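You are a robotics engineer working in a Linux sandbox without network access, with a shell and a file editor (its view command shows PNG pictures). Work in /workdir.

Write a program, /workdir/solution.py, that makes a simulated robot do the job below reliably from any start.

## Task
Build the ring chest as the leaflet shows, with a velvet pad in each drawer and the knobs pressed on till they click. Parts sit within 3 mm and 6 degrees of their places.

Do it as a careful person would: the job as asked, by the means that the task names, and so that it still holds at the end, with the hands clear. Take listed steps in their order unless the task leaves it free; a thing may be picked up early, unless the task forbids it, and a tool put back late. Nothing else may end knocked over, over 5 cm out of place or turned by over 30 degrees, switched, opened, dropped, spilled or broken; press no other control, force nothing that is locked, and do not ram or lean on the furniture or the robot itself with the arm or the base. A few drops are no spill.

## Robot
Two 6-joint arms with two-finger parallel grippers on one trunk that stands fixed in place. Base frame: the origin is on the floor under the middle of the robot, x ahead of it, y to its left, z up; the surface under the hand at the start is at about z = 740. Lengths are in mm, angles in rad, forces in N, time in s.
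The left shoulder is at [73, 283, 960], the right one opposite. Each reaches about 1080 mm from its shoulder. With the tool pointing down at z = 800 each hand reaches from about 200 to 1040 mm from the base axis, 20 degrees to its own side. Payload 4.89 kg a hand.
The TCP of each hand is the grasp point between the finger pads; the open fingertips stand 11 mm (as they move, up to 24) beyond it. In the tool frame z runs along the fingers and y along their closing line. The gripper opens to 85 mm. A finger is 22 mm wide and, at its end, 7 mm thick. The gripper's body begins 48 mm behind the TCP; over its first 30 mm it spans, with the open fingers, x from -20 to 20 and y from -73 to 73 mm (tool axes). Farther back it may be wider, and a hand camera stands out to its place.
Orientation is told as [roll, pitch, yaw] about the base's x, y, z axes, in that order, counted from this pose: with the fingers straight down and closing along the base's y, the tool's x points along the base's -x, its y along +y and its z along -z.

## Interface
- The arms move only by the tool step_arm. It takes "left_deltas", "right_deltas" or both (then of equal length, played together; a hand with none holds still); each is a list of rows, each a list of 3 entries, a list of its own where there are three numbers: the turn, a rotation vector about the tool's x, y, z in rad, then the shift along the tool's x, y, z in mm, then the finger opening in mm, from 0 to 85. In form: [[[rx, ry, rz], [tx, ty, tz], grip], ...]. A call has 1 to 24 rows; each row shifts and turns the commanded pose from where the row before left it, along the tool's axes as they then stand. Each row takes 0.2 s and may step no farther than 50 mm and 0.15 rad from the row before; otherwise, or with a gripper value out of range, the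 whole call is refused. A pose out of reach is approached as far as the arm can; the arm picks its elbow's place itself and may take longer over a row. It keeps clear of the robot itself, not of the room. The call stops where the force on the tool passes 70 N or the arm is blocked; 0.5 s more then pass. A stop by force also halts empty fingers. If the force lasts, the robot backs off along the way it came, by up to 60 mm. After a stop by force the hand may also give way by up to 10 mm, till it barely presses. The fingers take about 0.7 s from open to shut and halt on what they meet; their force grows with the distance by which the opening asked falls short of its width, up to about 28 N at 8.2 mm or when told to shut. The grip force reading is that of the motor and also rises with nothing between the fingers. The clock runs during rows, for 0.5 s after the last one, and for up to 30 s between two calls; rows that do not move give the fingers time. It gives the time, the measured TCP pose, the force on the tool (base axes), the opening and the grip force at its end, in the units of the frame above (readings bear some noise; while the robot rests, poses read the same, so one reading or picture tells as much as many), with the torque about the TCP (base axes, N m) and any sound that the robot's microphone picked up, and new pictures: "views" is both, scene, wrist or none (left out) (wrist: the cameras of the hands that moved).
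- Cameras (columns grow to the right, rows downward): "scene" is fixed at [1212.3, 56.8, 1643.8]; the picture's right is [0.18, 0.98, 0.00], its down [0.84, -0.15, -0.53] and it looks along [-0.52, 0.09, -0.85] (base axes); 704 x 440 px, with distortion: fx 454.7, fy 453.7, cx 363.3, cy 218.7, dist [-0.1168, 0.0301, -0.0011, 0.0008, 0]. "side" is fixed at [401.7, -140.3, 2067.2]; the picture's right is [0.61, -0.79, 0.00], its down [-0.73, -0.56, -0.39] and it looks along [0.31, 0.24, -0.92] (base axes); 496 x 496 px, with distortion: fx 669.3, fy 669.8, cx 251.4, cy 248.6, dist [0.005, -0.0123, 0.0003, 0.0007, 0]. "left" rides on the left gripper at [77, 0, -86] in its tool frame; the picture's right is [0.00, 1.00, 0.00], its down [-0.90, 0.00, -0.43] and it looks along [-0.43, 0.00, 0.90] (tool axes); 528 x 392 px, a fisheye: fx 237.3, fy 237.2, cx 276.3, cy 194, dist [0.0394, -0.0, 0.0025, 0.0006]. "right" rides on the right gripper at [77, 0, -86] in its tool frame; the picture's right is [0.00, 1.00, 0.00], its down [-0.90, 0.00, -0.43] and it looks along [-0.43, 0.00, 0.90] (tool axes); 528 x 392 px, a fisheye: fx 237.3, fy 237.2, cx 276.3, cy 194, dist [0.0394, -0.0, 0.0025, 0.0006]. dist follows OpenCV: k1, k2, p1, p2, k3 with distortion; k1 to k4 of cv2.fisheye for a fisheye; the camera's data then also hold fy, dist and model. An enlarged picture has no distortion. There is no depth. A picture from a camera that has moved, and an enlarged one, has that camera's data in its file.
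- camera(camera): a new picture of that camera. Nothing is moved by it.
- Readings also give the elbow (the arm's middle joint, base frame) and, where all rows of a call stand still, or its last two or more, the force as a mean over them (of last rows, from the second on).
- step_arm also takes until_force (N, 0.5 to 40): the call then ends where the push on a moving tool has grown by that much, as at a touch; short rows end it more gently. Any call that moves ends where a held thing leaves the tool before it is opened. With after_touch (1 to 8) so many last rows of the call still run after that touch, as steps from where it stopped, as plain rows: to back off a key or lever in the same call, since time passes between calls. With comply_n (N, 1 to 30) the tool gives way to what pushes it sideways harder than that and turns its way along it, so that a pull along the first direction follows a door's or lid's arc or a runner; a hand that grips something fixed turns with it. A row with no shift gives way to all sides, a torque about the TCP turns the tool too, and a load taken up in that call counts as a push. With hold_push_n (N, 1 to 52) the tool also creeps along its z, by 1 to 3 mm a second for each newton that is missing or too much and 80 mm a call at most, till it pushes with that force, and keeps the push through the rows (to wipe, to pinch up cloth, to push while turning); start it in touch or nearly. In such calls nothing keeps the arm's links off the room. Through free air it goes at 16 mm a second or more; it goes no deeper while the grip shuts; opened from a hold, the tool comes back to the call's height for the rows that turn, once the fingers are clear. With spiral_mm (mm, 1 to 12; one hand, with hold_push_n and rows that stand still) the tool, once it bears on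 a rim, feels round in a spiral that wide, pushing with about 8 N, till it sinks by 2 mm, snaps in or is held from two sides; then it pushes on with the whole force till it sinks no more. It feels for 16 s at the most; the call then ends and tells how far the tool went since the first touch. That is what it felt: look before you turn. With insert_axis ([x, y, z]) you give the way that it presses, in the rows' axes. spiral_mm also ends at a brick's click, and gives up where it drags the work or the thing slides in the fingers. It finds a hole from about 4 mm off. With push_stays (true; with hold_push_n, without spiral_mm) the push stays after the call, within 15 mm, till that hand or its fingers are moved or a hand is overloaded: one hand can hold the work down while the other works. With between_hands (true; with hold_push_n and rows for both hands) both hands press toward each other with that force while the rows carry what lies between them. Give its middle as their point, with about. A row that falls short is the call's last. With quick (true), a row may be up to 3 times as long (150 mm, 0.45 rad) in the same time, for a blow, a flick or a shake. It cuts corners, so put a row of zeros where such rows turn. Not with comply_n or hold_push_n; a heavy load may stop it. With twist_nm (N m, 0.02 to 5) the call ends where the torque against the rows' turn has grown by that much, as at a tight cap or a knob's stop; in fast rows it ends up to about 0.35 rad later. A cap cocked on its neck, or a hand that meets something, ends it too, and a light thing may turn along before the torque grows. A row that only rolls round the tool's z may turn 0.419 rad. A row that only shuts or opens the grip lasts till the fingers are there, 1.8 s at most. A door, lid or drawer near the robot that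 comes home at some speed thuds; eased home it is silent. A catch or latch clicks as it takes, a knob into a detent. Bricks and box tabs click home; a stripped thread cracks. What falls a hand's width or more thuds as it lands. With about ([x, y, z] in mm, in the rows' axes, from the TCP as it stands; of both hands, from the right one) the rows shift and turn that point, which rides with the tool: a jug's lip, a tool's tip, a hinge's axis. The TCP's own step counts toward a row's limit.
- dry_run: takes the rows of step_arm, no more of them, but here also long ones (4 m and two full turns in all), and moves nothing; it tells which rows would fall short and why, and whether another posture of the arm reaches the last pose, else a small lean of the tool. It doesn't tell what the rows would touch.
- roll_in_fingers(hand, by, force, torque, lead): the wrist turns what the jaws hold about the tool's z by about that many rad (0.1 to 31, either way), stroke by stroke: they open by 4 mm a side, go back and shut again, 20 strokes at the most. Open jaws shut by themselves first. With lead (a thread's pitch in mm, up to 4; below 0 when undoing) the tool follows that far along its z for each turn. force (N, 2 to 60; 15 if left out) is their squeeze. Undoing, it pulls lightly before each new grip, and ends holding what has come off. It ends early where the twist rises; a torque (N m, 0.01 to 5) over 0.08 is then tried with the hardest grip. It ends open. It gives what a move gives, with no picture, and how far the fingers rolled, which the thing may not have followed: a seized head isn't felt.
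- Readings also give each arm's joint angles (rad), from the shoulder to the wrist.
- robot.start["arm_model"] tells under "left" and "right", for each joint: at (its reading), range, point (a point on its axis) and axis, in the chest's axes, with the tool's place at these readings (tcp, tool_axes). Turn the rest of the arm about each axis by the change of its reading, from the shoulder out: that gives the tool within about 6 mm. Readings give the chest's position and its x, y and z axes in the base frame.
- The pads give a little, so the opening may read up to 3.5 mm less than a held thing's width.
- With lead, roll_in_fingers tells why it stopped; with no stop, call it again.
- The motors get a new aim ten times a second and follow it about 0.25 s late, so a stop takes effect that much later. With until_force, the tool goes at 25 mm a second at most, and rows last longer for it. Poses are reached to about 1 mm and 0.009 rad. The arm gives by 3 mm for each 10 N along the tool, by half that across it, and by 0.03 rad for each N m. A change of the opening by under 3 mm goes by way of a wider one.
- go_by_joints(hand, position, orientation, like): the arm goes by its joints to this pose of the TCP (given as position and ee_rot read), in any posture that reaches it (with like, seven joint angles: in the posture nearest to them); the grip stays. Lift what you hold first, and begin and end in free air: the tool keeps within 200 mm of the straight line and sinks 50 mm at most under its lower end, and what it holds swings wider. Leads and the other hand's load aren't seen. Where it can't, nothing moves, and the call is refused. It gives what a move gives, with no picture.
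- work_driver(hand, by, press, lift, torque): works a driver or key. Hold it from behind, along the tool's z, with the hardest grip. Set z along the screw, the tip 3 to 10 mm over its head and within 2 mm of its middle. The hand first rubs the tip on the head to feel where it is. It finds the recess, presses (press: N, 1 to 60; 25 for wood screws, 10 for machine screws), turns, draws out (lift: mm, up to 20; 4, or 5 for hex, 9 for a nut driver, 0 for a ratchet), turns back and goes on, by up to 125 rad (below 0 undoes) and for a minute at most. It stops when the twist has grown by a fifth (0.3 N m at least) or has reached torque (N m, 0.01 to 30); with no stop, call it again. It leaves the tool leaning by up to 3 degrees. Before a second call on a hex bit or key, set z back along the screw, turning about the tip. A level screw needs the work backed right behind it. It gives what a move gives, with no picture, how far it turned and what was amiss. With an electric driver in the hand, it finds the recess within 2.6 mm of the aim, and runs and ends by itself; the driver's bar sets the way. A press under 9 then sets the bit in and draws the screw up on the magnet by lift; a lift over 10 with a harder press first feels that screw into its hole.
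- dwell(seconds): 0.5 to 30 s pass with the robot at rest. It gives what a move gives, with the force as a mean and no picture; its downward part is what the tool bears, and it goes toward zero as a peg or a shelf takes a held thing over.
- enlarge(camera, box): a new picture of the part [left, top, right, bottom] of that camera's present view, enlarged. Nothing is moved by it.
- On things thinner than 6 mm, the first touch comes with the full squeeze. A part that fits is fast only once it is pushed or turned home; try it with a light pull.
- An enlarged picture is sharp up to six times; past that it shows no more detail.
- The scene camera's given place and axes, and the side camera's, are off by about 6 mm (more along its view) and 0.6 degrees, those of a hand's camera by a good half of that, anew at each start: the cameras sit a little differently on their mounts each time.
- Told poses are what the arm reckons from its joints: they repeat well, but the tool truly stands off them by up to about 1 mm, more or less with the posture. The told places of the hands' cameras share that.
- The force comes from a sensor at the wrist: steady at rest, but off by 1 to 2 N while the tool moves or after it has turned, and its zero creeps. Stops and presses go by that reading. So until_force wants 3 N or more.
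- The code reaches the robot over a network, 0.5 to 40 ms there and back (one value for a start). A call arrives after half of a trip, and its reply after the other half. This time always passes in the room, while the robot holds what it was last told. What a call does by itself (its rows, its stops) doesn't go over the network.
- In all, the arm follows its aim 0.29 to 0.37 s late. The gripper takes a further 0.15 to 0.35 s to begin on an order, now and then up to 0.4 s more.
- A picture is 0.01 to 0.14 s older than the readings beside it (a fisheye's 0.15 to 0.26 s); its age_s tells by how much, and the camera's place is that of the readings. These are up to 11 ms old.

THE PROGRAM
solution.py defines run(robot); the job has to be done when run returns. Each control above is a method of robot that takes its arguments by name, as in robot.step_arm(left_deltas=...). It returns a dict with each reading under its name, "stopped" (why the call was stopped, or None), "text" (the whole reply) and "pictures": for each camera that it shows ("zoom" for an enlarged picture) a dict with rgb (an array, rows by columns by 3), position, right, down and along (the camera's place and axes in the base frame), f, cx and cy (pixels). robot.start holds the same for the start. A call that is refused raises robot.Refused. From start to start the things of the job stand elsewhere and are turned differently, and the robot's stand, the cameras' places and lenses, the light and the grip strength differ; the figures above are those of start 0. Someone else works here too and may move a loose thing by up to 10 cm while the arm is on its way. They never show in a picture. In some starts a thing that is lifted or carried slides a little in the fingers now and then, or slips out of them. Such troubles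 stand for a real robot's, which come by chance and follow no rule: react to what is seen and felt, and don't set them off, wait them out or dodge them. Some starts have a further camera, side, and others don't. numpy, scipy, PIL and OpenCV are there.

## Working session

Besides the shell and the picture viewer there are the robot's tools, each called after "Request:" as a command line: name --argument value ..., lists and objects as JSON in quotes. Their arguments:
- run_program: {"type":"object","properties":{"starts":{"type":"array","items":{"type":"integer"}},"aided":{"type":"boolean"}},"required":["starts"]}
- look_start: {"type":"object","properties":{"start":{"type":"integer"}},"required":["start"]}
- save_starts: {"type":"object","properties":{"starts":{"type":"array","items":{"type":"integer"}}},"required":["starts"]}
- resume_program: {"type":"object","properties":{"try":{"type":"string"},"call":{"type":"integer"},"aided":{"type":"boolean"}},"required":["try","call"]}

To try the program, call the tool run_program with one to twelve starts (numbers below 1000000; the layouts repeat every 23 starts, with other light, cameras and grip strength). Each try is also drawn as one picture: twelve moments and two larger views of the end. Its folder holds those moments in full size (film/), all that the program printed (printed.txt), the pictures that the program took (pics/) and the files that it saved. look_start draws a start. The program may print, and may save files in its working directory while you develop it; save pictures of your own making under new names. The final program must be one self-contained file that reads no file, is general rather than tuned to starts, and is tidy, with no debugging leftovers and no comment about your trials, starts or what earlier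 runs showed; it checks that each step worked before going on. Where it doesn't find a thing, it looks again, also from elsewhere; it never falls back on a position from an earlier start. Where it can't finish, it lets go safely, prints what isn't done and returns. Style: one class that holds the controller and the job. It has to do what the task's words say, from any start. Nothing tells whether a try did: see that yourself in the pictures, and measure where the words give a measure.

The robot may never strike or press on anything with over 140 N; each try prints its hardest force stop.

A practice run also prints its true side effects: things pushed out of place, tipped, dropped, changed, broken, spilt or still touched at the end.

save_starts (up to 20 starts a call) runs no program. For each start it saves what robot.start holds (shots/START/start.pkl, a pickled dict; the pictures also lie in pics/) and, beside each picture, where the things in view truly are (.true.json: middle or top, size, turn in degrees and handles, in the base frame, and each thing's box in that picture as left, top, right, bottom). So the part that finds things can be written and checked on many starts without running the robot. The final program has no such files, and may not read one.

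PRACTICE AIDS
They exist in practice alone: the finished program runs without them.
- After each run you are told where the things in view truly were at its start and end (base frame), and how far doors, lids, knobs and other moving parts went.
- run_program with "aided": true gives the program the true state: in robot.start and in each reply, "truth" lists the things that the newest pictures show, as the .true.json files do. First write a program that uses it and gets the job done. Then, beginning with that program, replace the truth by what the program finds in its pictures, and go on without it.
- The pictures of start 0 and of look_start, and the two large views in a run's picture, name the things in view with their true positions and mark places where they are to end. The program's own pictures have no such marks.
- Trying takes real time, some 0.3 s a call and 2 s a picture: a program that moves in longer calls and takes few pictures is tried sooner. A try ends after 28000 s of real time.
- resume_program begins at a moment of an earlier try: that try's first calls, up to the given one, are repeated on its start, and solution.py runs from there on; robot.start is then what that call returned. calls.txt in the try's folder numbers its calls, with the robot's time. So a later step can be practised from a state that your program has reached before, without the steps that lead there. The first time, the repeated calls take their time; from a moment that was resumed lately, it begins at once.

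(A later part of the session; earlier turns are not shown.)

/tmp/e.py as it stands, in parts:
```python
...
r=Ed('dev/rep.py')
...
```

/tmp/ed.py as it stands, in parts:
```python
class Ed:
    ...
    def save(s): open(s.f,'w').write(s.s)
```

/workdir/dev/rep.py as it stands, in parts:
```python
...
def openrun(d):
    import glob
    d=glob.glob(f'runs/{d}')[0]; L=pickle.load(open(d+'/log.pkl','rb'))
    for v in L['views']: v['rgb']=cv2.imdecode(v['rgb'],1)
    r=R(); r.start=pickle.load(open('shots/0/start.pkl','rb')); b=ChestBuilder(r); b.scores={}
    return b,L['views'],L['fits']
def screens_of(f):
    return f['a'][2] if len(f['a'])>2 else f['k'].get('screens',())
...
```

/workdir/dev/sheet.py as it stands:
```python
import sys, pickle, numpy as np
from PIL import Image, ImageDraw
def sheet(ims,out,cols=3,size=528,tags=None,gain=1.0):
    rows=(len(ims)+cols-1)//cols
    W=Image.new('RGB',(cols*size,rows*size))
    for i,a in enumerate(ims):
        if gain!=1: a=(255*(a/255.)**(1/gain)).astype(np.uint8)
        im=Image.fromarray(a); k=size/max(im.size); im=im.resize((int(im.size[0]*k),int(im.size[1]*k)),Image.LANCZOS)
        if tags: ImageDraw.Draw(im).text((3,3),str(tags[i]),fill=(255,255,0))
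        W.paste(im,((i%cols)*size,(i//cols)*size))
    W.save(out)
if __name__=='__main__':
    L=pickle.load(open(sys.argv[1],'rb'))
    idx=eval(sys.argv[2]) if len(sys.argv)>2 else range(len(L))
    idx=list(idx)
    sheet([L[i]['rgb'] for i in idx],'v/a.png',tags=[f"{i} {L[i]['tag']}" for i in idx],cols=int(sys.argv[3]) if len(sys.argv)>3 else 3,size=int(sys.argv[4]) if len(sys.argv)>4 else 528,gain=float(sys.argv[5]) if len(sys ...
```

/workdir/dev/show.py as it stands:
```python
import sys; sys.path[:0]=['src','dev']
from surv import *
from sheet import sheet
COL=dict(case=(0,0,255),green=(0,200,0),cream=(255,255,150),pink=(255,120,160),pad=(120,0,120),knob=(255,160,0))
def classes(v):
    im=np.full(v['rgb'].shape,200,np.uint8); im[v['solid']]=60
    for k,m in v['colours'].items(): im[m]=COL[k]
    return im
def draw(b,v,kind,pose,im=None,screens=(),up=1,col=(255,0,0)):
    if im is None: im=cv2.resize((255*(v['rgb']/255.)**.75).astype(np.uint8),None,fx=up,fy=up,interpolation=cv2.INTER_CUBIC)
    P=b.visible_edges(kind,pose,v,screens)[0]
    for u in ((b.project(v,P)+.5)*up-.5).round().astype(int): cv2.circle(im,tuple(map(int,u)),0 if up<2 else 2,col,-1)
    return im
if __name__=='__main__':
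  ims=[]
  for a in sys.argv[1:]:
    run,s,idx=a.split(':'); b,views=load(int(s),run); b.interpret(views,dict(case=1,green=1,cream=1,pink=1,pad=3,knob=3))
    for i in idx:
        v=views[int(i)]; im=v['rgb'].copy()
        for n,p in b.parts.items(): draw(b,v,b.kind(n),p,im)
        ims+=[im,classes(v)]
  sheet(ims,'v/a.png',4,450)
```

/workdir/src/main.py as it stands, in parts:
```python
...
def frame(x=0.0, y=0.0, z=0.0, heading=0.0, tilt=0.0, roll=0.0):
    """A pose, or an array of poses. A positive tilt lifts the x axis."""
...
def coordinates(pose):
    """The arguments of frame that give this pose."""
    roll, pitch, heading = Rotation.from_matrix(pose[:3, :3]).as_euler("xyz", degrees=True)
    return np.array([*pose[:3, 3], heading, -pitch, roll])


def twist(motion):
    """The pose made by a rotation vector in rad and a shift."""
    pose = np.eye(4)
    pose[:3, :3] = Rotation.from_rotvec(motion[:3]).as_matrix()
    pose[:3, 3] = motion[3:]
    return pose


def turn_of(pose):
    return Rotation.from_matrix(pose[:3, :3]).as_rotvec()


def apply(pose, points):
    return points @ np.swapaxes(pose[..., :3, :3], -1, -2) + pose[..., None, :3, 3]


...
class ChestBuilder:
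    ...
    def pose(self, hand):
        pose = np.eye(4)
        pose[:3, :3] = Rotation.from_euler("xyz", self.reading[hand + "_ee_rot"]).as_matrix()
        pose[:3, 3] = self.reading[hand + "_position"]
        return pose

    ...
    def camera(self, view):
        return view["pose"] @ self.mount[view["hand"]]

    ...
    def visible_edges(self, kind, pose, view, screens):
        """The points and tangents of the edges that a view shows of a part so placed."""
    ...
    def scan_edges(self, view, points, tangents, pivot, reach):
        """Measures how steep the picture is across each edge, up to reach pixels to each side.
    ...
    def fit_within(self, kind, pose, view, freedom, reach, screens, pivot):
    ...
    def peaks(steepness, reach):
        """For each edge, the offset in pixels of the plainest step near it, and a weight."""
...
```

View /workdir/v/b.png

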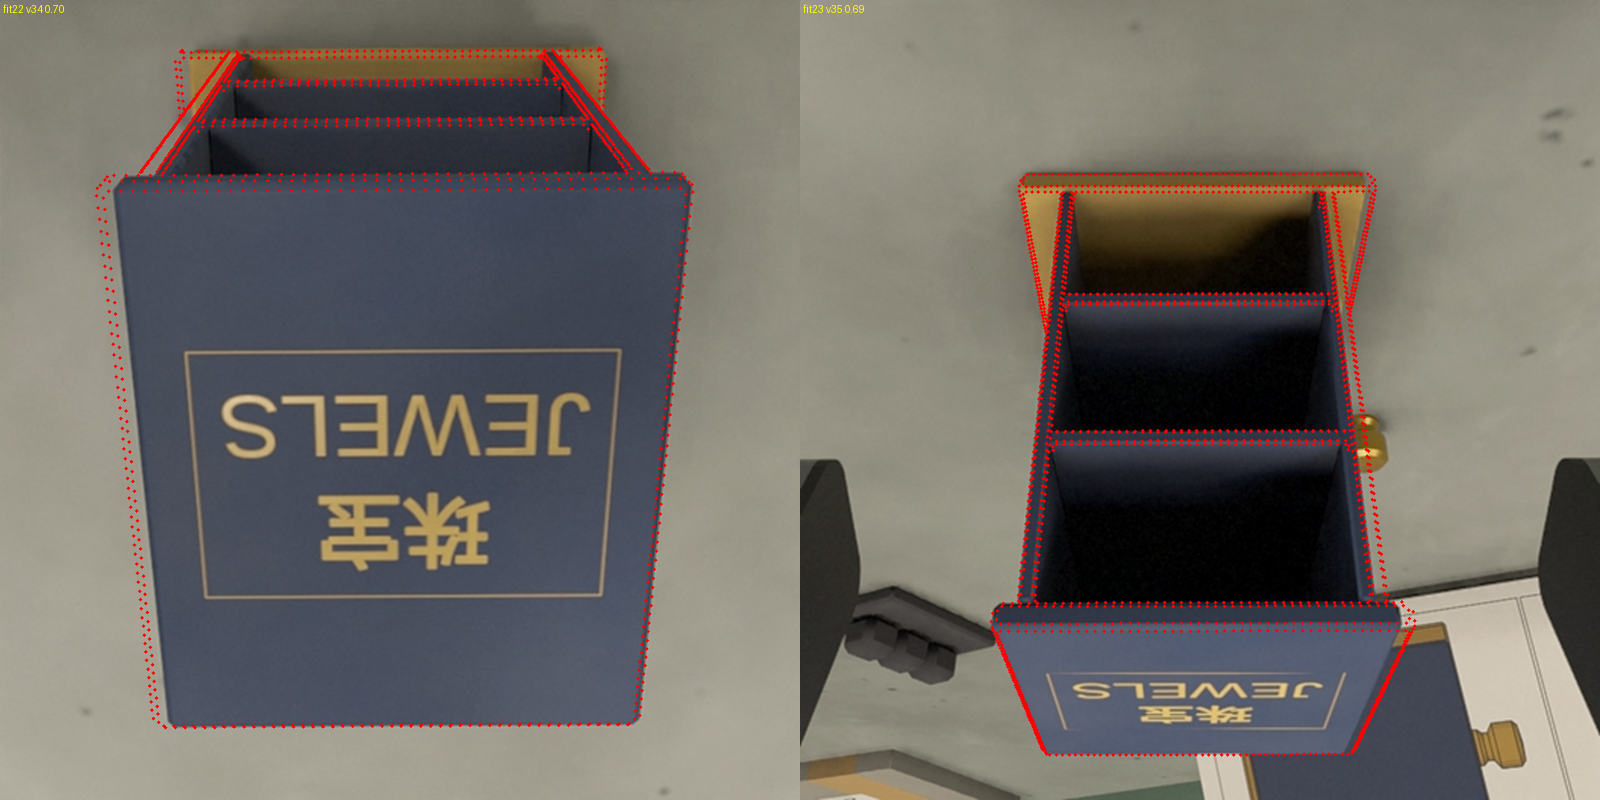

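```bash
cd /workdir && sed -n 84,88p runs/019_start3/calls.txt | cut -c1-300; cat > dev/squash.py <<'E'
import sys; sys.path[:0]=['src','dev']
from rep import *
import main
def scalefit(b,V,f,axes=(1,2)):
    b.closed=f.get('closed',set()); b.knobbed=f.get('knobbed',set()); b.mount=dict(f['mount']); b.level=dict(f['level'])
    v=V[f['views'][0]]; pose=f['out'][0].copy(); sc=np.ones(3); scr=screens_of(f)
    P,T,O=b.visible_edges('case',pose,v,scr); loc=apply(inv(pose),P); 
    x=np.zeros(7)
    for span in (3,2,1,.6,.4,.4):
        Q=apply(pose@twist([0,0,x[0],x[1],x[2],x[3]]),loc*(1+x[4:]))
        px=max(span*v['f']/norm(Q.mean(0)-b.camera(v)[:3,3]),1.5)
        st,sl=b.scan_edges(v,Q,T,pose,int(1.5*px)+1); off,w=b.peaks(st,px)
        J=np.c_[sl[:,2:],sl[:,3:]*loc]; pr=np.array([.1,5,5,1e-3 if len(sys.argv)<4 else 3,1e-5,.05,.05])**-2.; c=np.zeros(7)
        for _ in range(5):
            t=w/(1+(3*(off-J@c)/px)**2)/px; c=np.linalg.solve(J.T*t@J+np.diag(pr),J.T*t@off-pr*x)
        x+=c
    return x,np.mean(((w>.1)&(abs(off)<px))[O])
if __name__=='__main__':
  b,V,F=openrun(sys.argv[1])
  for i,f in enumerate(F):
    if f.get('kind')=='case' and np.allclose(f['a'][0],eval(sys.argv[2])):
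        x,m=scalefit(b,V,f); print(i,len(f['closed']),'match %.2f -> %.2f'%(f['out'][1],m),'shift',x[1:4],'width %.2f height %.2f'%(74*x[5],111*x[6]))
E
for s in 3 0 1 8; do echo == $s; python3 dev/squash.py 019_start$s UPRIGHT z | head -20; done
```

```text
84 171.3 s step_arm
85 173.5 s step_arm
86 175.6 s step_arm
87 176.6 s step_arm
88 178.3 s step_arm
== 3
23 0 match 0.69 -> 0.98 shift [ 0.68 -1.12 -0.55] width -1.95 height 0.28
40 0 match 0.71 -> 0.99 shift [ 0.32 -1.13 -0.09] width -2.12 height -0.07
61 0 match 0.70 -> 0.97 shift [ 0.75 -1.13 -0.6 ] width -1.94 height 0.31
87 0 match 0.70 -> 0.99 shift [ 0.79 -1.11 -0.67] width -1.89 height 0.36
108 0 match 0.70 -> 0.99 shift [ 0.43 -1.07 -0.36] width -1.98 height 0.19
119 0 match 0.70 -> 0.99 shift [ 0.39 -1.05 -0.31] width -1.96 height 0.16
== 0
18 0 match 0.97 -> 0.97 shift [ 0.25 -0.   -0.24] width 0.14 height 0.15
26 0 match 0.99 -> 0.99 shift [0.64 0.03 0.72] width 0.40 height -1.06
38 1 match 0.92 -> 0.92 shift [ 0.44 -0.   -0.43] width 0.24 height 0.26
43 1 match 0.86 -> 0.92 shift [0.87 0.15 1.27] width 0.10 height -1.60
54 2 match 0.87 -> 0.87 shift [ 0.29 -0.01 -0.27] width 0.22 height 0.15
59 2 match 0.82 -> 0.88 shift [0.2  0.   1.39] width 0.16 height -1.52
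62 3 match 0.87 -> 0.87 shift [ 0.42 -0.   -0.39] width 0.27 height 0.23
65 3 match 0.84 -> 0.84 shift [ 0.51 -0.01 -0.49] width 0.27 height 0.30
68 3 match 0.89 -> 0.89 shift [ 0.65 -0.   -0.62] width 0.35 height 0.37
71 3 match 0.85 -> 0.85 shift [ 0.29 -0.   -0.26] width 0.21 height 0.14
74 3 match 0.84 -> 0.84 shift [ 0.32  0.   -0.3 ] width 0.21 height 0.16
77 3 match 0.85 -> 0.85 shift [ 0.48 -0.   -0.45] width 0.29 height 0.26
80 3 match 0.85 -> 0.85 shift [ 0.35 -0.   -0.31] width 0.24 height 0.17
88 3 match 0.89 -> 0.98 shift [0.92 0.1  0.15] width 0.81 height -1.15
91 3 match 0.84 -> 0.84 shift [-0.1   0.01  0.1 ] width -0.01 height -0.07
98 3 match 0.84 -> 0.93 shift [-0.    0.15  1.06] width 0.56 height -1.42
101 3 match 0.76 -> 0.76 shift [-0.15  0.    0.19] width -0.02 height -0.15
108 3 match 0.72 -> 0.78 shift [ 0.44  0.1  -0.07] width 1.03 height -0.23
== 1
20 0 match 0.97 -> 0.99 shift [-0.34  0.15  0.28] width -0.72 height -0.14
41 0 match 0.95 -> 0.99 shift [-0.29  0.16  0.23] width -0.71 height -0.08
46 0 match 0.99 -> 1.00 shift [-0.27  0.03  0.83] width -0.08 height -0.76
60 1 match 0.89 -> 0.91 shift [-0.21  0.17  0.17] width -0.66 height -0.06
63 1 match 0.89 -> 0.92 shift [-0.35  0.16  0.32] width -0.74 height -0.16
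68 1 match 0.98 -> 0.95 shift [1.26 0.07 0.83] width 0.58 height -1.36
78 2 match 0.84 -> 0.87 shift [-1.24 -0.03  1.21] width -0.88 height -0.73
83 2 match 0.99 -> 0.99 shift [ 0.33  0.04 -0.2 ] width 0.28 height -0.00
86 3 match 0.76 -> 0.82 shift [-0.5   0.2   0.48] width -0.80 height -0.27
93 3 match 0.97 -> 0.98 shift [ 1.45  0.06 -1.32] width 1.00 height 0.63
96 3 match 0.73 -> 0.83 shift [-0.72  0.19  0.64] width -0.90 height -0.34
103 3 match 0.85 -> 0.85 shift [ 0.76  0.11 -0.59] width 0.65 height 0.17
106 3 match 0.73 -> 0.83 shift [-0.86  0.17  0.78] width -0.84 height -0.44
113 3 match 0.96 -> 0.97 shift [ 0.36 -0.03 -0.09] width 0.79 height -0.16
115 2 match 0.81 -> 0.80 shift [ 1.59  0.16 -1.42] width 0.95 height 0.65
117 2 match 0.82 -> 0.83 shift [ 1.47  0.15 -1.38] width 0.94 height 0.67
120 2 match 0.74 -> 0.88 shift [-0.54  0.19  0.48] width -0.81 height -0.25
== 8
17 0 match 0.99 -> 0.99 shift [-0.1  -0.01  0.11] width 0.00 height -0.07
38 0 match 0.98 -> 0.99 shift [-0.06 -0.02  0.08] width 0.05 height -0.07
46 0 match 0.96 -> 0.99 shift [ 1.77  0.05 -0.88] width 1.34 height 0.07
65 1 match 0.91 -> 0.91 shift [-0.19 -0.01  0.2 ] width -0.02 height -0.15
70 1 match 0.81 -> 0.88 shift [0.94 0.11 1.21] width 0.31 height -1.56
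80 2 match 0.84 -> 0.84 shift [-0.48  0.01  0.5 ] width -0.11 height -0.34
85 2 match 0.74 -> 0.84 shift [ 3.61  0.19 -3.1 ] width 2.13 height 1.51
88 3 match 0.80 -> 0.80 shift [-0.32  0.01  0.35] width -0.01 height -0.25
95 3 match 0.84 -> 0.96 shift [ 1.35  0.15 -0.2 ] width 1.27 height -0.65
98 3 match 0.81 -> 0.81 shift [-1.03 -0.01  1.05] width -0.47 height -0.68
105 3 match 0.83 -> 0.90 shift [0.16 0.08 0.79] width 0.75 height -1.46
108 3 match 0.81 -> 0.81 shift [-0.84  0.02  0.87] width -0.32 height -0.60
115 3 match 0.88 -> 0.94 shift [ 2.03  0.13 -0.7 ] width 1.44 height -0.22
```

```bash
cd /workdir && grep -h -B8 "lifted" runs/019*/printed.txt | grep -E "pick|lifted" | awk '/pick/{k=$5} /lifted/{a[k]=a[k]" "$NF} END{for(k in a)print k,a[k]}'
```

```text
pad  18.0 18.0 18.0 18.0 18.0 18.0 18.0 18.0 18.0 18.0 18.0 18.0 18.0 18.0 18.2 18.2 18.2 18.2 18.2
cream  58.0 58.0 58.0 58.0 58.1
pink  58.0 58.0 58.0 58.1
knob  14.8 14.8 14.8 14.8 14.8 14.8 14.8 14.8 14.8 14.8 14.9 14.9 14.9
case  72.0 71.2 70.1 70.1
green  58.0 58.0 58.0 58.0 58.0 58.0 58.0 58.0 58.0 58.0 58.1 58.1
```

```bash
cd /workdir && grep -v "^ *$" runs/019_start8/printed.txt | sed -n '/#191 t.*=====/,/#249 /p' | cut -c1-200; echo; grep -v "^ *$" runs/019_start10/printed.txt | sed -n '/#253 t.*=====/,/#321 /p' | cut -c1-200
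```

```text
#191 t=402.9 ===== the pad in the cream drawer 602
#191 t=402.9 pick left pad 1 [ 702.78 -166.43  773.58   77.92   -0.     -0.  ]
#194 t=413.8   fit49 pad 1 [53] match 0.78 d [0.61 0.01 0.06] [ 0.  -0.   0.4]
#196 t=417.4    touch left short [-0.1  -0.33 -0.47] F [-0.1, 0.2, -0.5] False 
#198 t=420.5     lifted, width 18.2
   #199 t=423.4 step_arm STOP stopped in row 9 (left hand): the held thing left the tool; the commanded pose is now the measured one
Trouble: the pad 1 slipped out of the fingers
#209 t=443.4 survey [54, 57] case(799,176,-26) cream(705,441,21) pink(944,289,-9) pad0(850,-167,-5) pad1(675,-141,78) knob0(903,163,-0) knob1(633,-46,1) knob2(880,223,-1) min 0.80 
#209 t=443.4 ===== the pad in the cream drawer 644
#209 t=443.4 pick left pad 1 [ 674.54 -140.9   773.51   77.95   -0.      0.  ]
#212 t=454.5   fit51 pad 1 [58] match 0.78 d [ 0.45 -0.31  0.1 ] [-0.    0.    0.61]
#214 t=458.0    touch left short [-0.12  0.21  0.39] F [-0.1, 0.1, -0.2] False 
#216 t=461.2     lifted, width 18.2
#219 t=471.6   fit52 pad [59] match 0.58 d [-8.25  1.31  3.07] [1.86 3.61 0.66]
#219 t=471.6   fit53 cream [59] match 0.50 d [-0.24  3.14 -0.02] [-0.    0.    0.14]
#224 t=484.6   settled 5 [-0.07  0.14 -1.2 ] [0.06 0.07 0.14]
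#225 t=484.6   fit54 pad [60] match 0.50 d [0.55 0.   0.45] [ 0.04  1.14 -2.08]
#226 t=487.6   settled 1 [ 0.16 -0.07  0.64] [-0.01  0.17 -0.29]
#227 t=487.6   fit55 pad [61] match 0.63 d [ 1.71 -0.29 -1.73] [-0.91 -1.58  1.43]
#230 t=495.5   settled 3 [-0.08 -0.01 -0.41] [-0.14 -0.13 -0.18]
#231 t=495.5   fit56 pad [62] match 0.57 d [-1.56 -0.46  1.67] [-1.03 -0.13  0.82]
#232 t=496.9    touch left short [ 3.22 -0.89 31.76] F [0.3, -1.2, 1.8] True 
Trouble: the pad stopped 32 mm above the drawer's floor
#233 t=498.2 put left [ 674.93 -140.53  740.61   78.55   -0.     -0.  ]
#236 t=509.4    touch left short [-0.54 -0.25 12.03] F [0.8, -0.2, 1.8] True 
Trouble: the left hand fell short of its goal
#240 t=521.4    touch left short [ 0.3   0.04 -0.4 ] F [0.8, -0.1, -0.4] False 
#249 t=536.7 survey [63, 66] case(799,176,-26) cream(704,442,22) pink(942,290,-7) pad0(850,-168,-5) pad1(676,-134,78) knob0(903,162,0) knob1(633,-46,2) knob2(878,223,1) min 0.76 

#253 t=559.0 ===== the knob on the green drawer 725
#255 t=566.1   fit59 case [70] match 0.81 d [-0.27  1.41 -0.03] [ 0.07 -0.03  0.55]
#255 t=566.1   fit60 green [70] match 0.66 d [ 1.57 -0.12  0.24] [ 0.01  0.01 -0.61]
#255 t=566.1   proud 2.0
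#258 t=574.4    touch right short [0.99 0.31 4.48] F [-0.2, 0.0, 0.4] True [-0.2, 0.1, -0.5]
#260 t=580.7    touch left short [-1.8  -0.12  1.38] F [0.2, 0.4, 0.0] True [-0.5, -0.9, 12.8]
#263 t=584.0   fit61 case [71] match 0.84 d [ 1.48  0.75 -0.17] [ 0.01 -0.05  0.21]
#263 t=584.0   fit62 green [71] match 0.54 d [ 1.84 -0.16  0.3 ] [ 0.    0.02 -0.08]
#263 t=584.0   proud 1.4
#263 t=584.0 pick left knob 2 [923.91 -94.43 765.5  119.24 -50.     0.  ]
Trouble: the right hand fell short of its goal
#276 t=612.6 survey [72, 75] case(806,-199,-76) knob0(761,-40,1) knob1(756,141,-1) knob2(930,-104,-1) min 0.84 
#276 t=612.6 ===== the knob on the green drawer 787
#278 t=619.5   fit64 case [76] match 0.80 d [0.28 2.14 0.21] [ 0.11 -0.12  0.86]
#278 t=619.5   fit65 green [76] match 0.66 d [1.59 0.   0.26] [ 0.    0.01 -0.11]
#278 t=619.5   proud 1.9
#281 t=627.9    touch right short [0.95 0.   4.24] F [0.0, 0.1, 0.5] True [-0.1, -0.1, 0.6]
#283 t=634.4    touch left short [-1.37  0.36  2.36] F [-0.1, 0.7, -0.5] True [-2.0, -0.5, 11.7]
#286 t=637.8   fit66 case [77] match 0.80 d [ 1.17  0.3  -0.73] [-0.   -0.06  0.08]
#286 t=637.8   fit67 green [77] match 0.53 d [-0.   -0.12  0.16] [-0.    0.01 -0.01]
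#286 t=637.8   proud 1.2
#286 t=637.8 pick left knob 2 [924.04 -94.16 765.5  119.26 -50.    -0.  ]
Trouble: the right hand fell short of its goal
#299 t=666.1 survey [78, 81] case(804,-203,-77) knob0(760,-41,1) knob1(756,141,0) knob2(929,-105,1) min 0.82 
#299 t=666.1 ===== the knob on the green drawer 852
#301 t=673.3   fit69 case [82] match 0.82 d [-0.14  1.53  1.14] [ 0.07 -0.15  0.62]
#301 t=673.3   fit70 green [82] match 0.75 d [-0.   -0.05  0.29] [ 0.    0.01 -0.02]
#301 t=673.3   proud 0.3
#301 t=673.3 pick left knob 2 [923.39 -94.96 765.5  120.97 -50.    -0.  ]
#305 t=687.2   fit71 knob 2 [83] match 0.95 d [ 0.48 -3.89  0.09] [-0. -0.  0.]
#307 t=690.5    touch left short [-0.19 -0.49  0.16] F [0.1, 0.0, -0.2] False 
#309 t=693.4     lifted, width 14.8
#313 t=709.8    touch right short [-0.27  0.45  3.6 ] F [0.3, 0.0, 0.8] True [-1.7, 3.9, -2.2]
#315 t=713.5   fit72 case [84] match 0.64 d [0.77 0.67 1.05] [ 0.03 -0.03  0.13]
#315 t=713.5   fit73 green [84] match 0.63 d [-0.35 -0.02  0.04] [-0.    0.    0.03]
#316 t=713.5   fit74 knob [85] match 1.00 d [-0.48  0.03  0.28] [-0.22 -0.23 -0.12]
#319 t=722.8   settled 3 [ 0.19  0.12 -0.03] [-0.11  0.24 -0.03]
#320 t=722.8   fit75 knob [86] match 0.96 d [0.11 0.02 0.17] [-0.02 -0.17 -0.03]
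   #321 t=725.1 step_arm STOP heard: snap
```

```bash
cd /workdir && grep -v "^ *$" runs/019_start1/printed.txt | sed -n '/#197 t.*survey/,/#280 /p' | cut -c1-220; echo;  grep -v "^ *$" runs/019_start1/printed.txt | sed -n '/#464 t.*=====/,$p' | cut -c1-200
```

```text
#197 t=415.1 survey [50, 53] case(906,35,-47) cream(856,478,18) pink(907,274,-30) pad0(852,-140,-31) pad1(737,-203,22) knob0(709,-21,0) knob1(791,174,1) knob2(788,8,0) min 0.88 
#197 t=415.1 ===== the pad in the cream drawer 596
#197 t=415.1 pick left pad 0 [ 843.86 -135.09  775.54  -30.69   24.     -0.  ]
#200 t=426.3   fit49 pad 0 [54] match 0.83 d [1.34 1.21 0.29] [-0.   -0.    0.69]
#202 t=429.7    touch left short [ 0.05  0.32 -0.1 ] F [0.1, 0.0, -0.5] False 
#204 t=432.9     lifted, width 18.0
#207 t=444.4   fit50 pad [55] match 0.70 d [-5.72 -0.55 -4.72] [-0.76  1.57 -0.72]
#207 t=444.4   fit51 cream [55] match 0.34 d [ 0.27 -2.56  0.03] [ 0.   -0.   -0.46]
Trouble: the cream isn't where it was seen
#207 t=444.4 put left [ 853.79 -139.58  741.17  -30.      0.     -0.  ]
   #208 t=450.8 step_arm  heard: thud
   #209 t=451.9 step_arm STOP stopped in row 3 (left hand): the held thing left the tool; the commanded pose is now the measured one
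Trouble: the pad 0 slipped out of the fingers
#210 t=455.6    touch left short [-0.79  1.04 -0.51] F [-0.3, 0.7, 0.1] False 
#219 t=469.4 survey [56, 59] case(906,36,-46) cream(858,478,17) pink(908,273,-30) pad0(738,-203,22) pad1(724,186,-8) knob0(709,-21,-1) knob1(791,174,1) knob2(788,8,-1) min 0.88 
#219 t=469.4 ===== the pad in the cream drawer 655
#219 t=469.4 pick left pad 1 [724.46 185.88 774.    -7.84  -0.    -0.  ]
#222 t=479.3   fit53 pad 1 [60] match 0.91 d [-0.24 -0.   -0.03] [0.   0.   0.06]
#224 t=482.9    touch left short [-0.53  0.02  0.04] F [0.5, 0.1, 0.4] False 
#226 t=486.1     lifted, width 18.0
#229 t=493.5   fit54 pad [61] match 0.88 d [0.14 0.01 0.16] [0.15 0.18 0.05]
#229 t=493.5   fit55 cream [61] match 0.73 d [0.38 0.12 0.05] [-0.    0.   -0.12]
#235 t=509.1   settled 6 [0.28 0.15 0.03] [-0.08 -0.05 -0.28]
#236 t=509.1   fit56 pad [62] match 0.91 d [-0.1  -0.09  0.09] [-0.15  0.15 -0.01]
#237 t=512.3    touch left short [0.2  0.36 0.79] F [-0.3, 0.2, 0.7] True 
#240 t=515.8   fit57 cream [63] match 0.81 d [-0.01 -0.1   0.16] [-0.    0.    0.07]
#240 t=515.8   fit58 pad [63] match 0.65 d [-0.13 -0.04  0.28] [-0.01 -0.11 -0.39]
#250 t=534.4 survey [64, 67] case(906,36,-46) cream(857,477,17) pink(908,274,-30) pad0(737,-204,22) knob0(791,173,1) knob1(709,-21,-1) knob2(788,8,2) min 0.64 {'cream'}
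#250 t=534.4 ===== the cream drawer in the case 730
#252 t=540.9   fit60 case [68] match 0.89 d [ 0.08  0.02 -0.25] [-0.08  0.03 -0.4 ]
#252 t=540.9 pick left cream [831.31 469.15 765.96  17.4   25.    -0.  ]
#255 t=547.8   fit61 cream [69] match 0.87 d [0.65 0.77 0.07] [ 0.   -0.   -0.12]
#257 t=551.4    touch left short [-0.22 -0.36  0.26] F [0.4, 0.5, 0.3] False 
#259 t=554.6     lifted, width 58.0
#263 t=570.2    touch right short [ 1.15 -0.89  2.8 ] F [-0.5, -0.6, 3.7] False [0.5, -3.1, 0.2]
Trouble: the lid wasn't felt under the fingers
#265 t=577.4 put left [857.56 478.19 740.96  17.28   0.    -0.  ]
#268 t=588.2    touch left short [ 0.82 -0.35  0.99] F [0.5, 1.5, 2.9] False 
#280 t=609.4 survey [70, 73] case(906,36,-46) cream(858,478,17) pink(907,273,-30) pad0(737,-203,22) knob0(709,-20,1) knob1(791,173,1) knob2(788,8,1) min 0.83 {'cream'}

#464 t=1035.3 ===== the knob on the pink drawer 1379
#466 t=1041.8   fit106 case [120] match 0.73 d [-0.31 -0.18 -0.31] [-0.05  0.04 -0.26]
#466 t=1041.8   fit107 pink [120] match 0.71 d [0.01 0.01 0.08] [0.   0.   0.05]
#466 t=1041.8   proud 0.3
#466 t=1041.8 pick left knob 0 [705.87  -9.39 766.41 104.04 -50.     0.  ]
#470 t=1053.3   fit108 knob 0 [121] match 0.98 d [-0.01  0.13 -0.08] [-0. -0. -0.]
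#472 t=1056.6    touch left short [0.18 0.52 0.05] F [-0.3, -0.2, 0.0] False 
#474 t=1059.6     lifted, width 14.8
#478 t=1076.1    touch right short [ 1.03 -1.15  3.25] F [0.7, -0.2, 1.2] True [2.1, -6.9, 0.9]
#480 t=1079.8   fit109 case [122] match 0.74 d [ 1.25 -0.11 -0.66] [-0.07 -0.22  0.08]
#480 t=1079.8   fit110 pink [122] match 0.72 d [-0.83 -0.19  0.04] [0.   0.   0.07]
#481 t=1079.8   fit111 knob [123] match 1.00 d [-0.55  0.01  0.1 ] [0.08 0.03 0.02]
#484 t=1089.3   settled 3 [-0.04  0.17 -0.18] [-0.01 -0.01  0.12]
#485 t=1089.3   fit112 knob [124] match 1.00 d [-0.06 -0.03 -0.16] [ 0.02 -0.02  0.03]
   #486 t=1091.6 step_arm STOP heard: snap
#486 t=1091.6    touch left short [-2.39  0.06  3.11] F [0.8, -0.1, 0.8] True [1.8, -2.3, 19.4]
#490 t=1096.5   fit113 case [125] match 0.96 d [ 3.08  0.46 -1.33] [ 0.08 -0.15 -0.31]
#490 t=1096.5   fit114 pink [125] match 0.83 d [-0.01 -0.45  1.24] [ 0.01  0.05 -0.19]
#490 t=1096.5   proud 2.9
#492 t=1104.2    touch left short [-4.27  0.26  2.5 ] F [-0.6, 0.1, -0.7] True [1.2, -2.3, 19.4]
#495 t=1107.7   fit115 case [126] match 0.81 d [ 0.06 -0.43 -1.26] [-0.08 -0.08 -0.23]
#495 t=1107.7   fit116 pink [126] match 0.73 d [-0.01 -0.11  0.98] [0.   0.04 0.08]
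#495 t=1107.7   proud 1.5
#497 t=1114.0    touch left short [-4.58 -0.36  1.91] F [-0.3, 0.1, -0.2] True [0.5, -2.6, 19.7]
#500 t=1117.5   fit117 case [127] match 0.82 d [ 0.08  0.37 -1.3 ] [-0.02 -0.   -0.03]
#500 t=1117.5   fit118 pink [127] match 0.73 d [-0.01 -0.25  0.98] [ 0.01  0.04 -0.14]
#500 t=1117.5   proud 1.6
#502 t=1123.0    touch left short [-4.56 -0.15  1.72] F [-0.5, 0.4, -0.6] True [0.1, -1.8, 19.6]
Trouble: the pink drawer doesn't go home
   #504 t=1125.2 step_arm STOP stopped in row 3 (right hand): the held thing left the tool; the commanded pose is now the measured one
#516 t=1153.0 survey [128, 131] case(911,33,-47) min 0.87 
#516 t=1153.0 ===== the pink drawer in the case 1557
#518 t=1159.1   fit120 case [132] match 0.74 d [-0.01 -0.21 -0.08] [-0.05 -0.   -0.32]
#518 t=1159.1   fit121 pink [132] match 0.79 d [ 0.   -0.05  0.06] [ 0.01 -0.01 -0.19]
#518 t=1159.1   proud 0.1
END 3 3 3 1573
```

```bash
cd /workdir && python3 dev/rep.py '019_start8' 52 53 55 56 && cp v/a.png v/b.png && python3 dev/rep.py '019_start1' 50 51 54 && python3 -c "
from PIL import Image
a=Image.open('v/b.png');b=Image.open('v/a.png');a.thumbnail((1000,1000));b.thumbnail((1000,1000));c=Image.new('RGB',(2000,1000));c.paste(a,(0,0));c.paste(b,(1000,0));c.save('v/b.png')"
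```

```text
(no output)
```

View /workdir/v/b.png

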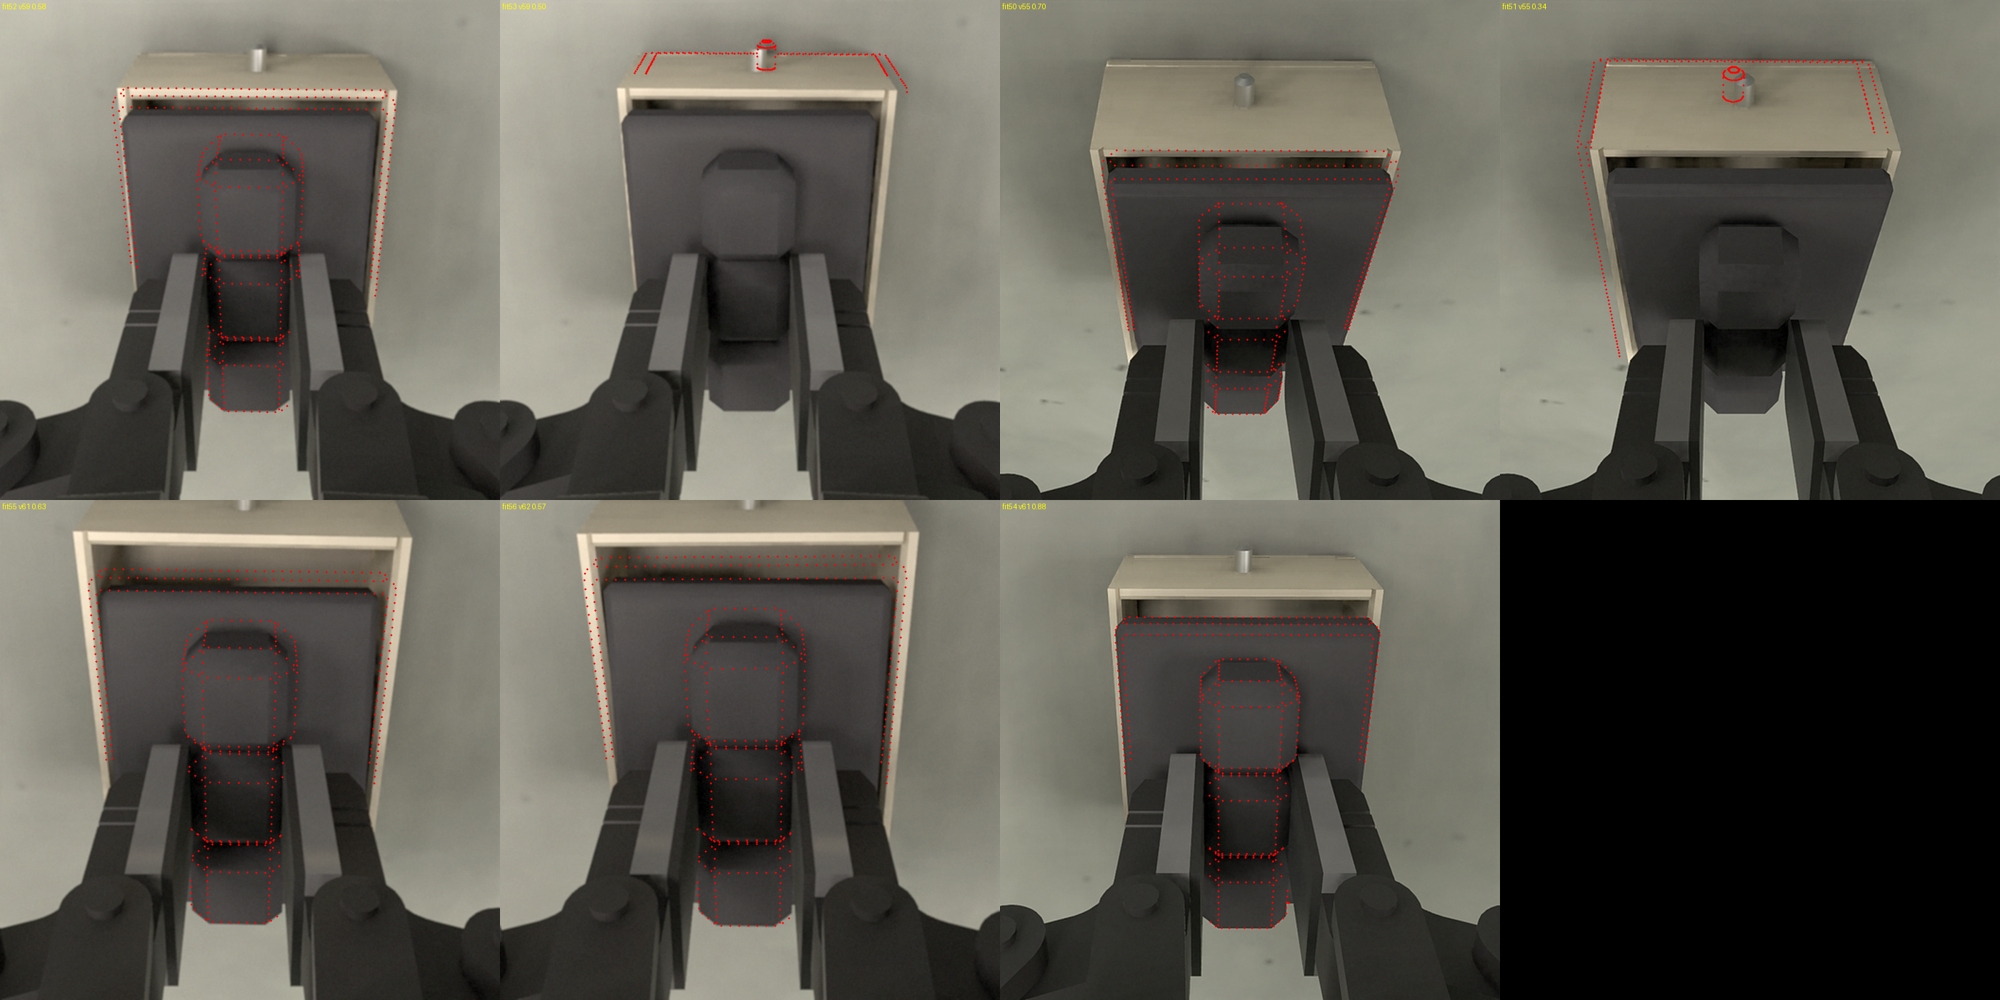

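```bash
cd /workdir && cat > /tmp/t.py <<'E'
import sys; sys.path[:0]=['src','dev']
from rep import *
for run,ids in (('019_start1',[50,51]),('019_start8',[52,53])):
  b,V,F=openrun(run)
  for i in ids:
    f=F[i]; b.mount=dict(f['mount']); b.level=dict(f['level']); v=V[f['views'][0]]
    print(run,i,f['kind'],coordinates(f['pose']))
    res=[]
    rng=np.random.default_rng(0)
    for k in range(40):
        if f['kind']=='pad': p=v['pose']@frame(rng.normal()*3,0,rng.normal()*4,tilt=rng.normal()*3)@inv(v['pose'])@f['pose']
        else: p=frame(*rng.normal(size=2)*2.5)@f['pose']
        o,m=b.fit_within(f['kind'],p,v,f['a'][0],2,screens_of(f),f['k'].get('pivot')); d=inv(f['pose'])@o
        res.append((round(m,2),*d[:3,3].round(1),*np.degrees(turn_of(d)).round(1)))
    print(np.array(sorted(res,reverse=True)[:6]))
E
python3 /tmp/t.py
```

```text
019_start1 50 pad [854.71 477.83 778.9   17.59   0.01   0.26]
[[ 0.71 -4.1  -0.6  -4.7  -0.7   1.1  -0.8 ]
 [ 0.71 -4.1  -0.6  -4.7  -0.7   1.1  -0.8 ]
 [ 0.71 -4.1  -0.6  -4.7  -0.7   1.1  -0.8 ]
 [ 0.7  -5.7  -0.5  -4.7  -0.8   1.6  -0.7 ]
 [ 0.7  -5.7  -0.5  -4.7  -0.8   1.6  -0.7 ]
 [ 0.68 -1.4  -0.6  -4.8  -0.8   1.4  -0.7 ]]
019_start1 51 cream [855.76 477.8  740.88  17.67  -0.    -0.  ]
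[[ 0.74  1.6  -0.4   0.    0.    0.   -0.4 ]
 [ 0.74  1.6  -0.4   0.    0.    0.   -0.4 ]
 [ 0.74  1.6  -0.4   0.    0.   -0.   -0.4 ]
 [ 0.74  1.6  -0.4   0.    0.    0.   -0.4 ]
 [ 0.47  0.3  -0.   -0.    0.   -0.   -0.4 ]
 [ 0.47  0.3  -0.   -0.    0.    0.   -0.4 ]]
019_start8 52 pad [705.06 440.61 777.6   20.91  -0.11  -0.11]
[[ 0.69 -4.8   0.7  -0.6   0.6   3.    0.3 ]
 [ 0.64 -3.8   1.   -1.8   0.9   0.9   0.1 ]
 [ 0.61 -2.3   0.8  -3.    0.7   3.8  -0.3 ]
 [ 0.6  -2.3   0.8  -3.    0.8   3.8  -0.3 ]
 [ 0.58 -8.2   1.3   3.1   1.9   3.6   0.7 ]
 [ 0.58 -8.2   1.3   3.1   1.9   3.6   0.7 ]]
019_start8 53 cream [704.54 440.87 740.51  20.84  -0.     0.  ]
[[ 0.94  6.8   0.5  -0.    0.    0.   -2.  ]
 [ 0.94  6.8  -0.1  -0.   -0.   -0.   -2.7 ]
 [ 0.52 -0.2   3.1  -0.   -0.   -0.    0.1 ]
 [ 0.51 -0.2   3.1  -0.   -0.   -0.    0.1 ]
 [ 0.51 -0.2   3.1  -0.   -0.    0.    0.1 ]
 [ 0.5  -0.2   3.1  -0.   -0.    0.    0.1 ]]
```

```bash
cd /workdir && cat > /tmp/t.py <<'E'
import sys,time; sys.path[:0]=['src','dev']
from rep import *
def quality(b,kind,pose,v,scr):
    P,T,O=b.visible_edges(kind,pose,v,scr); st,_=b.scan_edges(v,P,T,pose,3); off,w=b.peaks(st,1.5)
    return np.mean(np.clip(w*4,0,1)*np.exp(-.5*(off/0.8)**2)), np.mean((np.clip(w*4,0,1)*np.exp(-.5*(off/0.8)**2))[O])
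ims=[];tags=[]
for run,ids in (('019_start1',[50,54]),('019_start8',[52,55])):
  b,V,F=openrun(run)
  for i in ids:
    f=F[i]; b.mount=dict(f['mount']); b.level=dict(f['level']); v=V[f['views'][0]]; base=f['pose'] if i!=55 else v['pose']@inv(V[59]['pose'])@F[52]['pose']
    res=[]
    rng=np.random.default_rng(0); t=time.time()
    for k in range(150):
        p=v['pose']@frame(rng.normal()*3,0,rng.normal()*5,tilt=rng.normal()*5)@inv(v['pose'])@base
        o,m=b.fit_within(f['kind'],p,v,f['a'][0],2,screens_of(f),f['k'].get('pivot')); d=inv(base)@o
        res.append(((*quality(b,'pad',o,v,()),m,*d[:3,3].round(1),*np.degrees(turn_of(d)).round(1)),o))
    res.sort(key=lambda r:-r[0][0]); print(run,i,time.time()-t); print(np.array([r[0] for r in res[:12:2]]))
    ims.append(draw(b,v,'pad',res[0][1],up=2)); tags.append(f'{run} {i}')
sheet(ims,'v/a.png',2,700,tags)
E
python3 /tmp/t.py
```

```text
019_start1 50 11.79430103302002
[[  0.52   0.78   0.83  -1.3   -0.1   -6.3    0.     3.5    0.1 ]
 [  0.4    0.63   0.68  -1.4   -0.6   -4.8   -0.8    1.4   -0.7 ]
 [  0.4    0.63   0.68  -1.4   -0.6   -4.8   -0.8    1.5   -0.7 ]
 [  0.4    0.63   0.68  -1.4   -0.6   -4.8   -0.8    1.5   -0.7 ]
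 [  0.4    0.63   0.68  -1.4   -0.6   -4.8   -0.8    1.5   -0.7 ]
 [  0.39   0.47   0.59 -10.9   -1.    -1.1   -1.6    5.1   -1.5 ]]
019_start1 54 10.977994680404663
[[0.49 0.83 0.87 0.1  0.   0.2  0.2  0.2  0.  ]
 [0.49 0.83 0.88 0.1  0.   0.2  0.2  0.2  0.  ]
 [0.49 0.83 0.87 0.1  0.   0.2  0.2  0.2  0.  ]
 [0.49 0.83 0.87 0.1  0.   0.2  0.2  0.2  0.  ]
 [0.49 0.83 0.87 0.1  0.   0.2  0.2  0.2  0.  ]
 [0.49 0.83 0.88 0.1  0.   0.2  0.2  0.2  0.  ]]
019_start8 52 9.64919376373291
[[ 0.4   0.48  0.58 -8.3   1.3   3.1   2.    3.6   0.7 ]
 [ 0.4   0.47  0.58 -8.2   1.3   3.1   1.9   3.6   0.7 ]
 [ 0.4   0.47  0.58 -8.2   1.3   3.1   1.9   3.6   0.7 ]
 [ 0.4   0.47  0.58 -8.2   1.3   3.1   1.9   3.6   0.7 ]
 [ 0.4   0.47  0.58 -8.2   1.3   3.1   1.9   3.6   0.7 ]
 [ 0.4   0.47  0.58 -8.2   1.3   3.1   1.8   3.6   0.7 ]]
019_start8 55 9.931126594543457
[[  0.38   0.48   0.53 -12.9    1.     1.4    1.4    5.5   -0.2 ]
 [  0.36   0.42   0.59  -6.2    1.     1.5    0.6    3.3   -0.  ]
 [  0.36   0.42   0.58  -6.     1.     1.7    0.5    2.7   -0.  ]
 [  0.36   0.42   0.59  -6.     1.     1.7    0.5    2.8   -0.  ]
 [  0.36   0.42   0.61  -6.     1.     1.7    0.5    2.8   -0.  ]
 [  0.36   0.42   0.59  -6.     1.     1.7    0.5    2.7   -0.  ]]
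```

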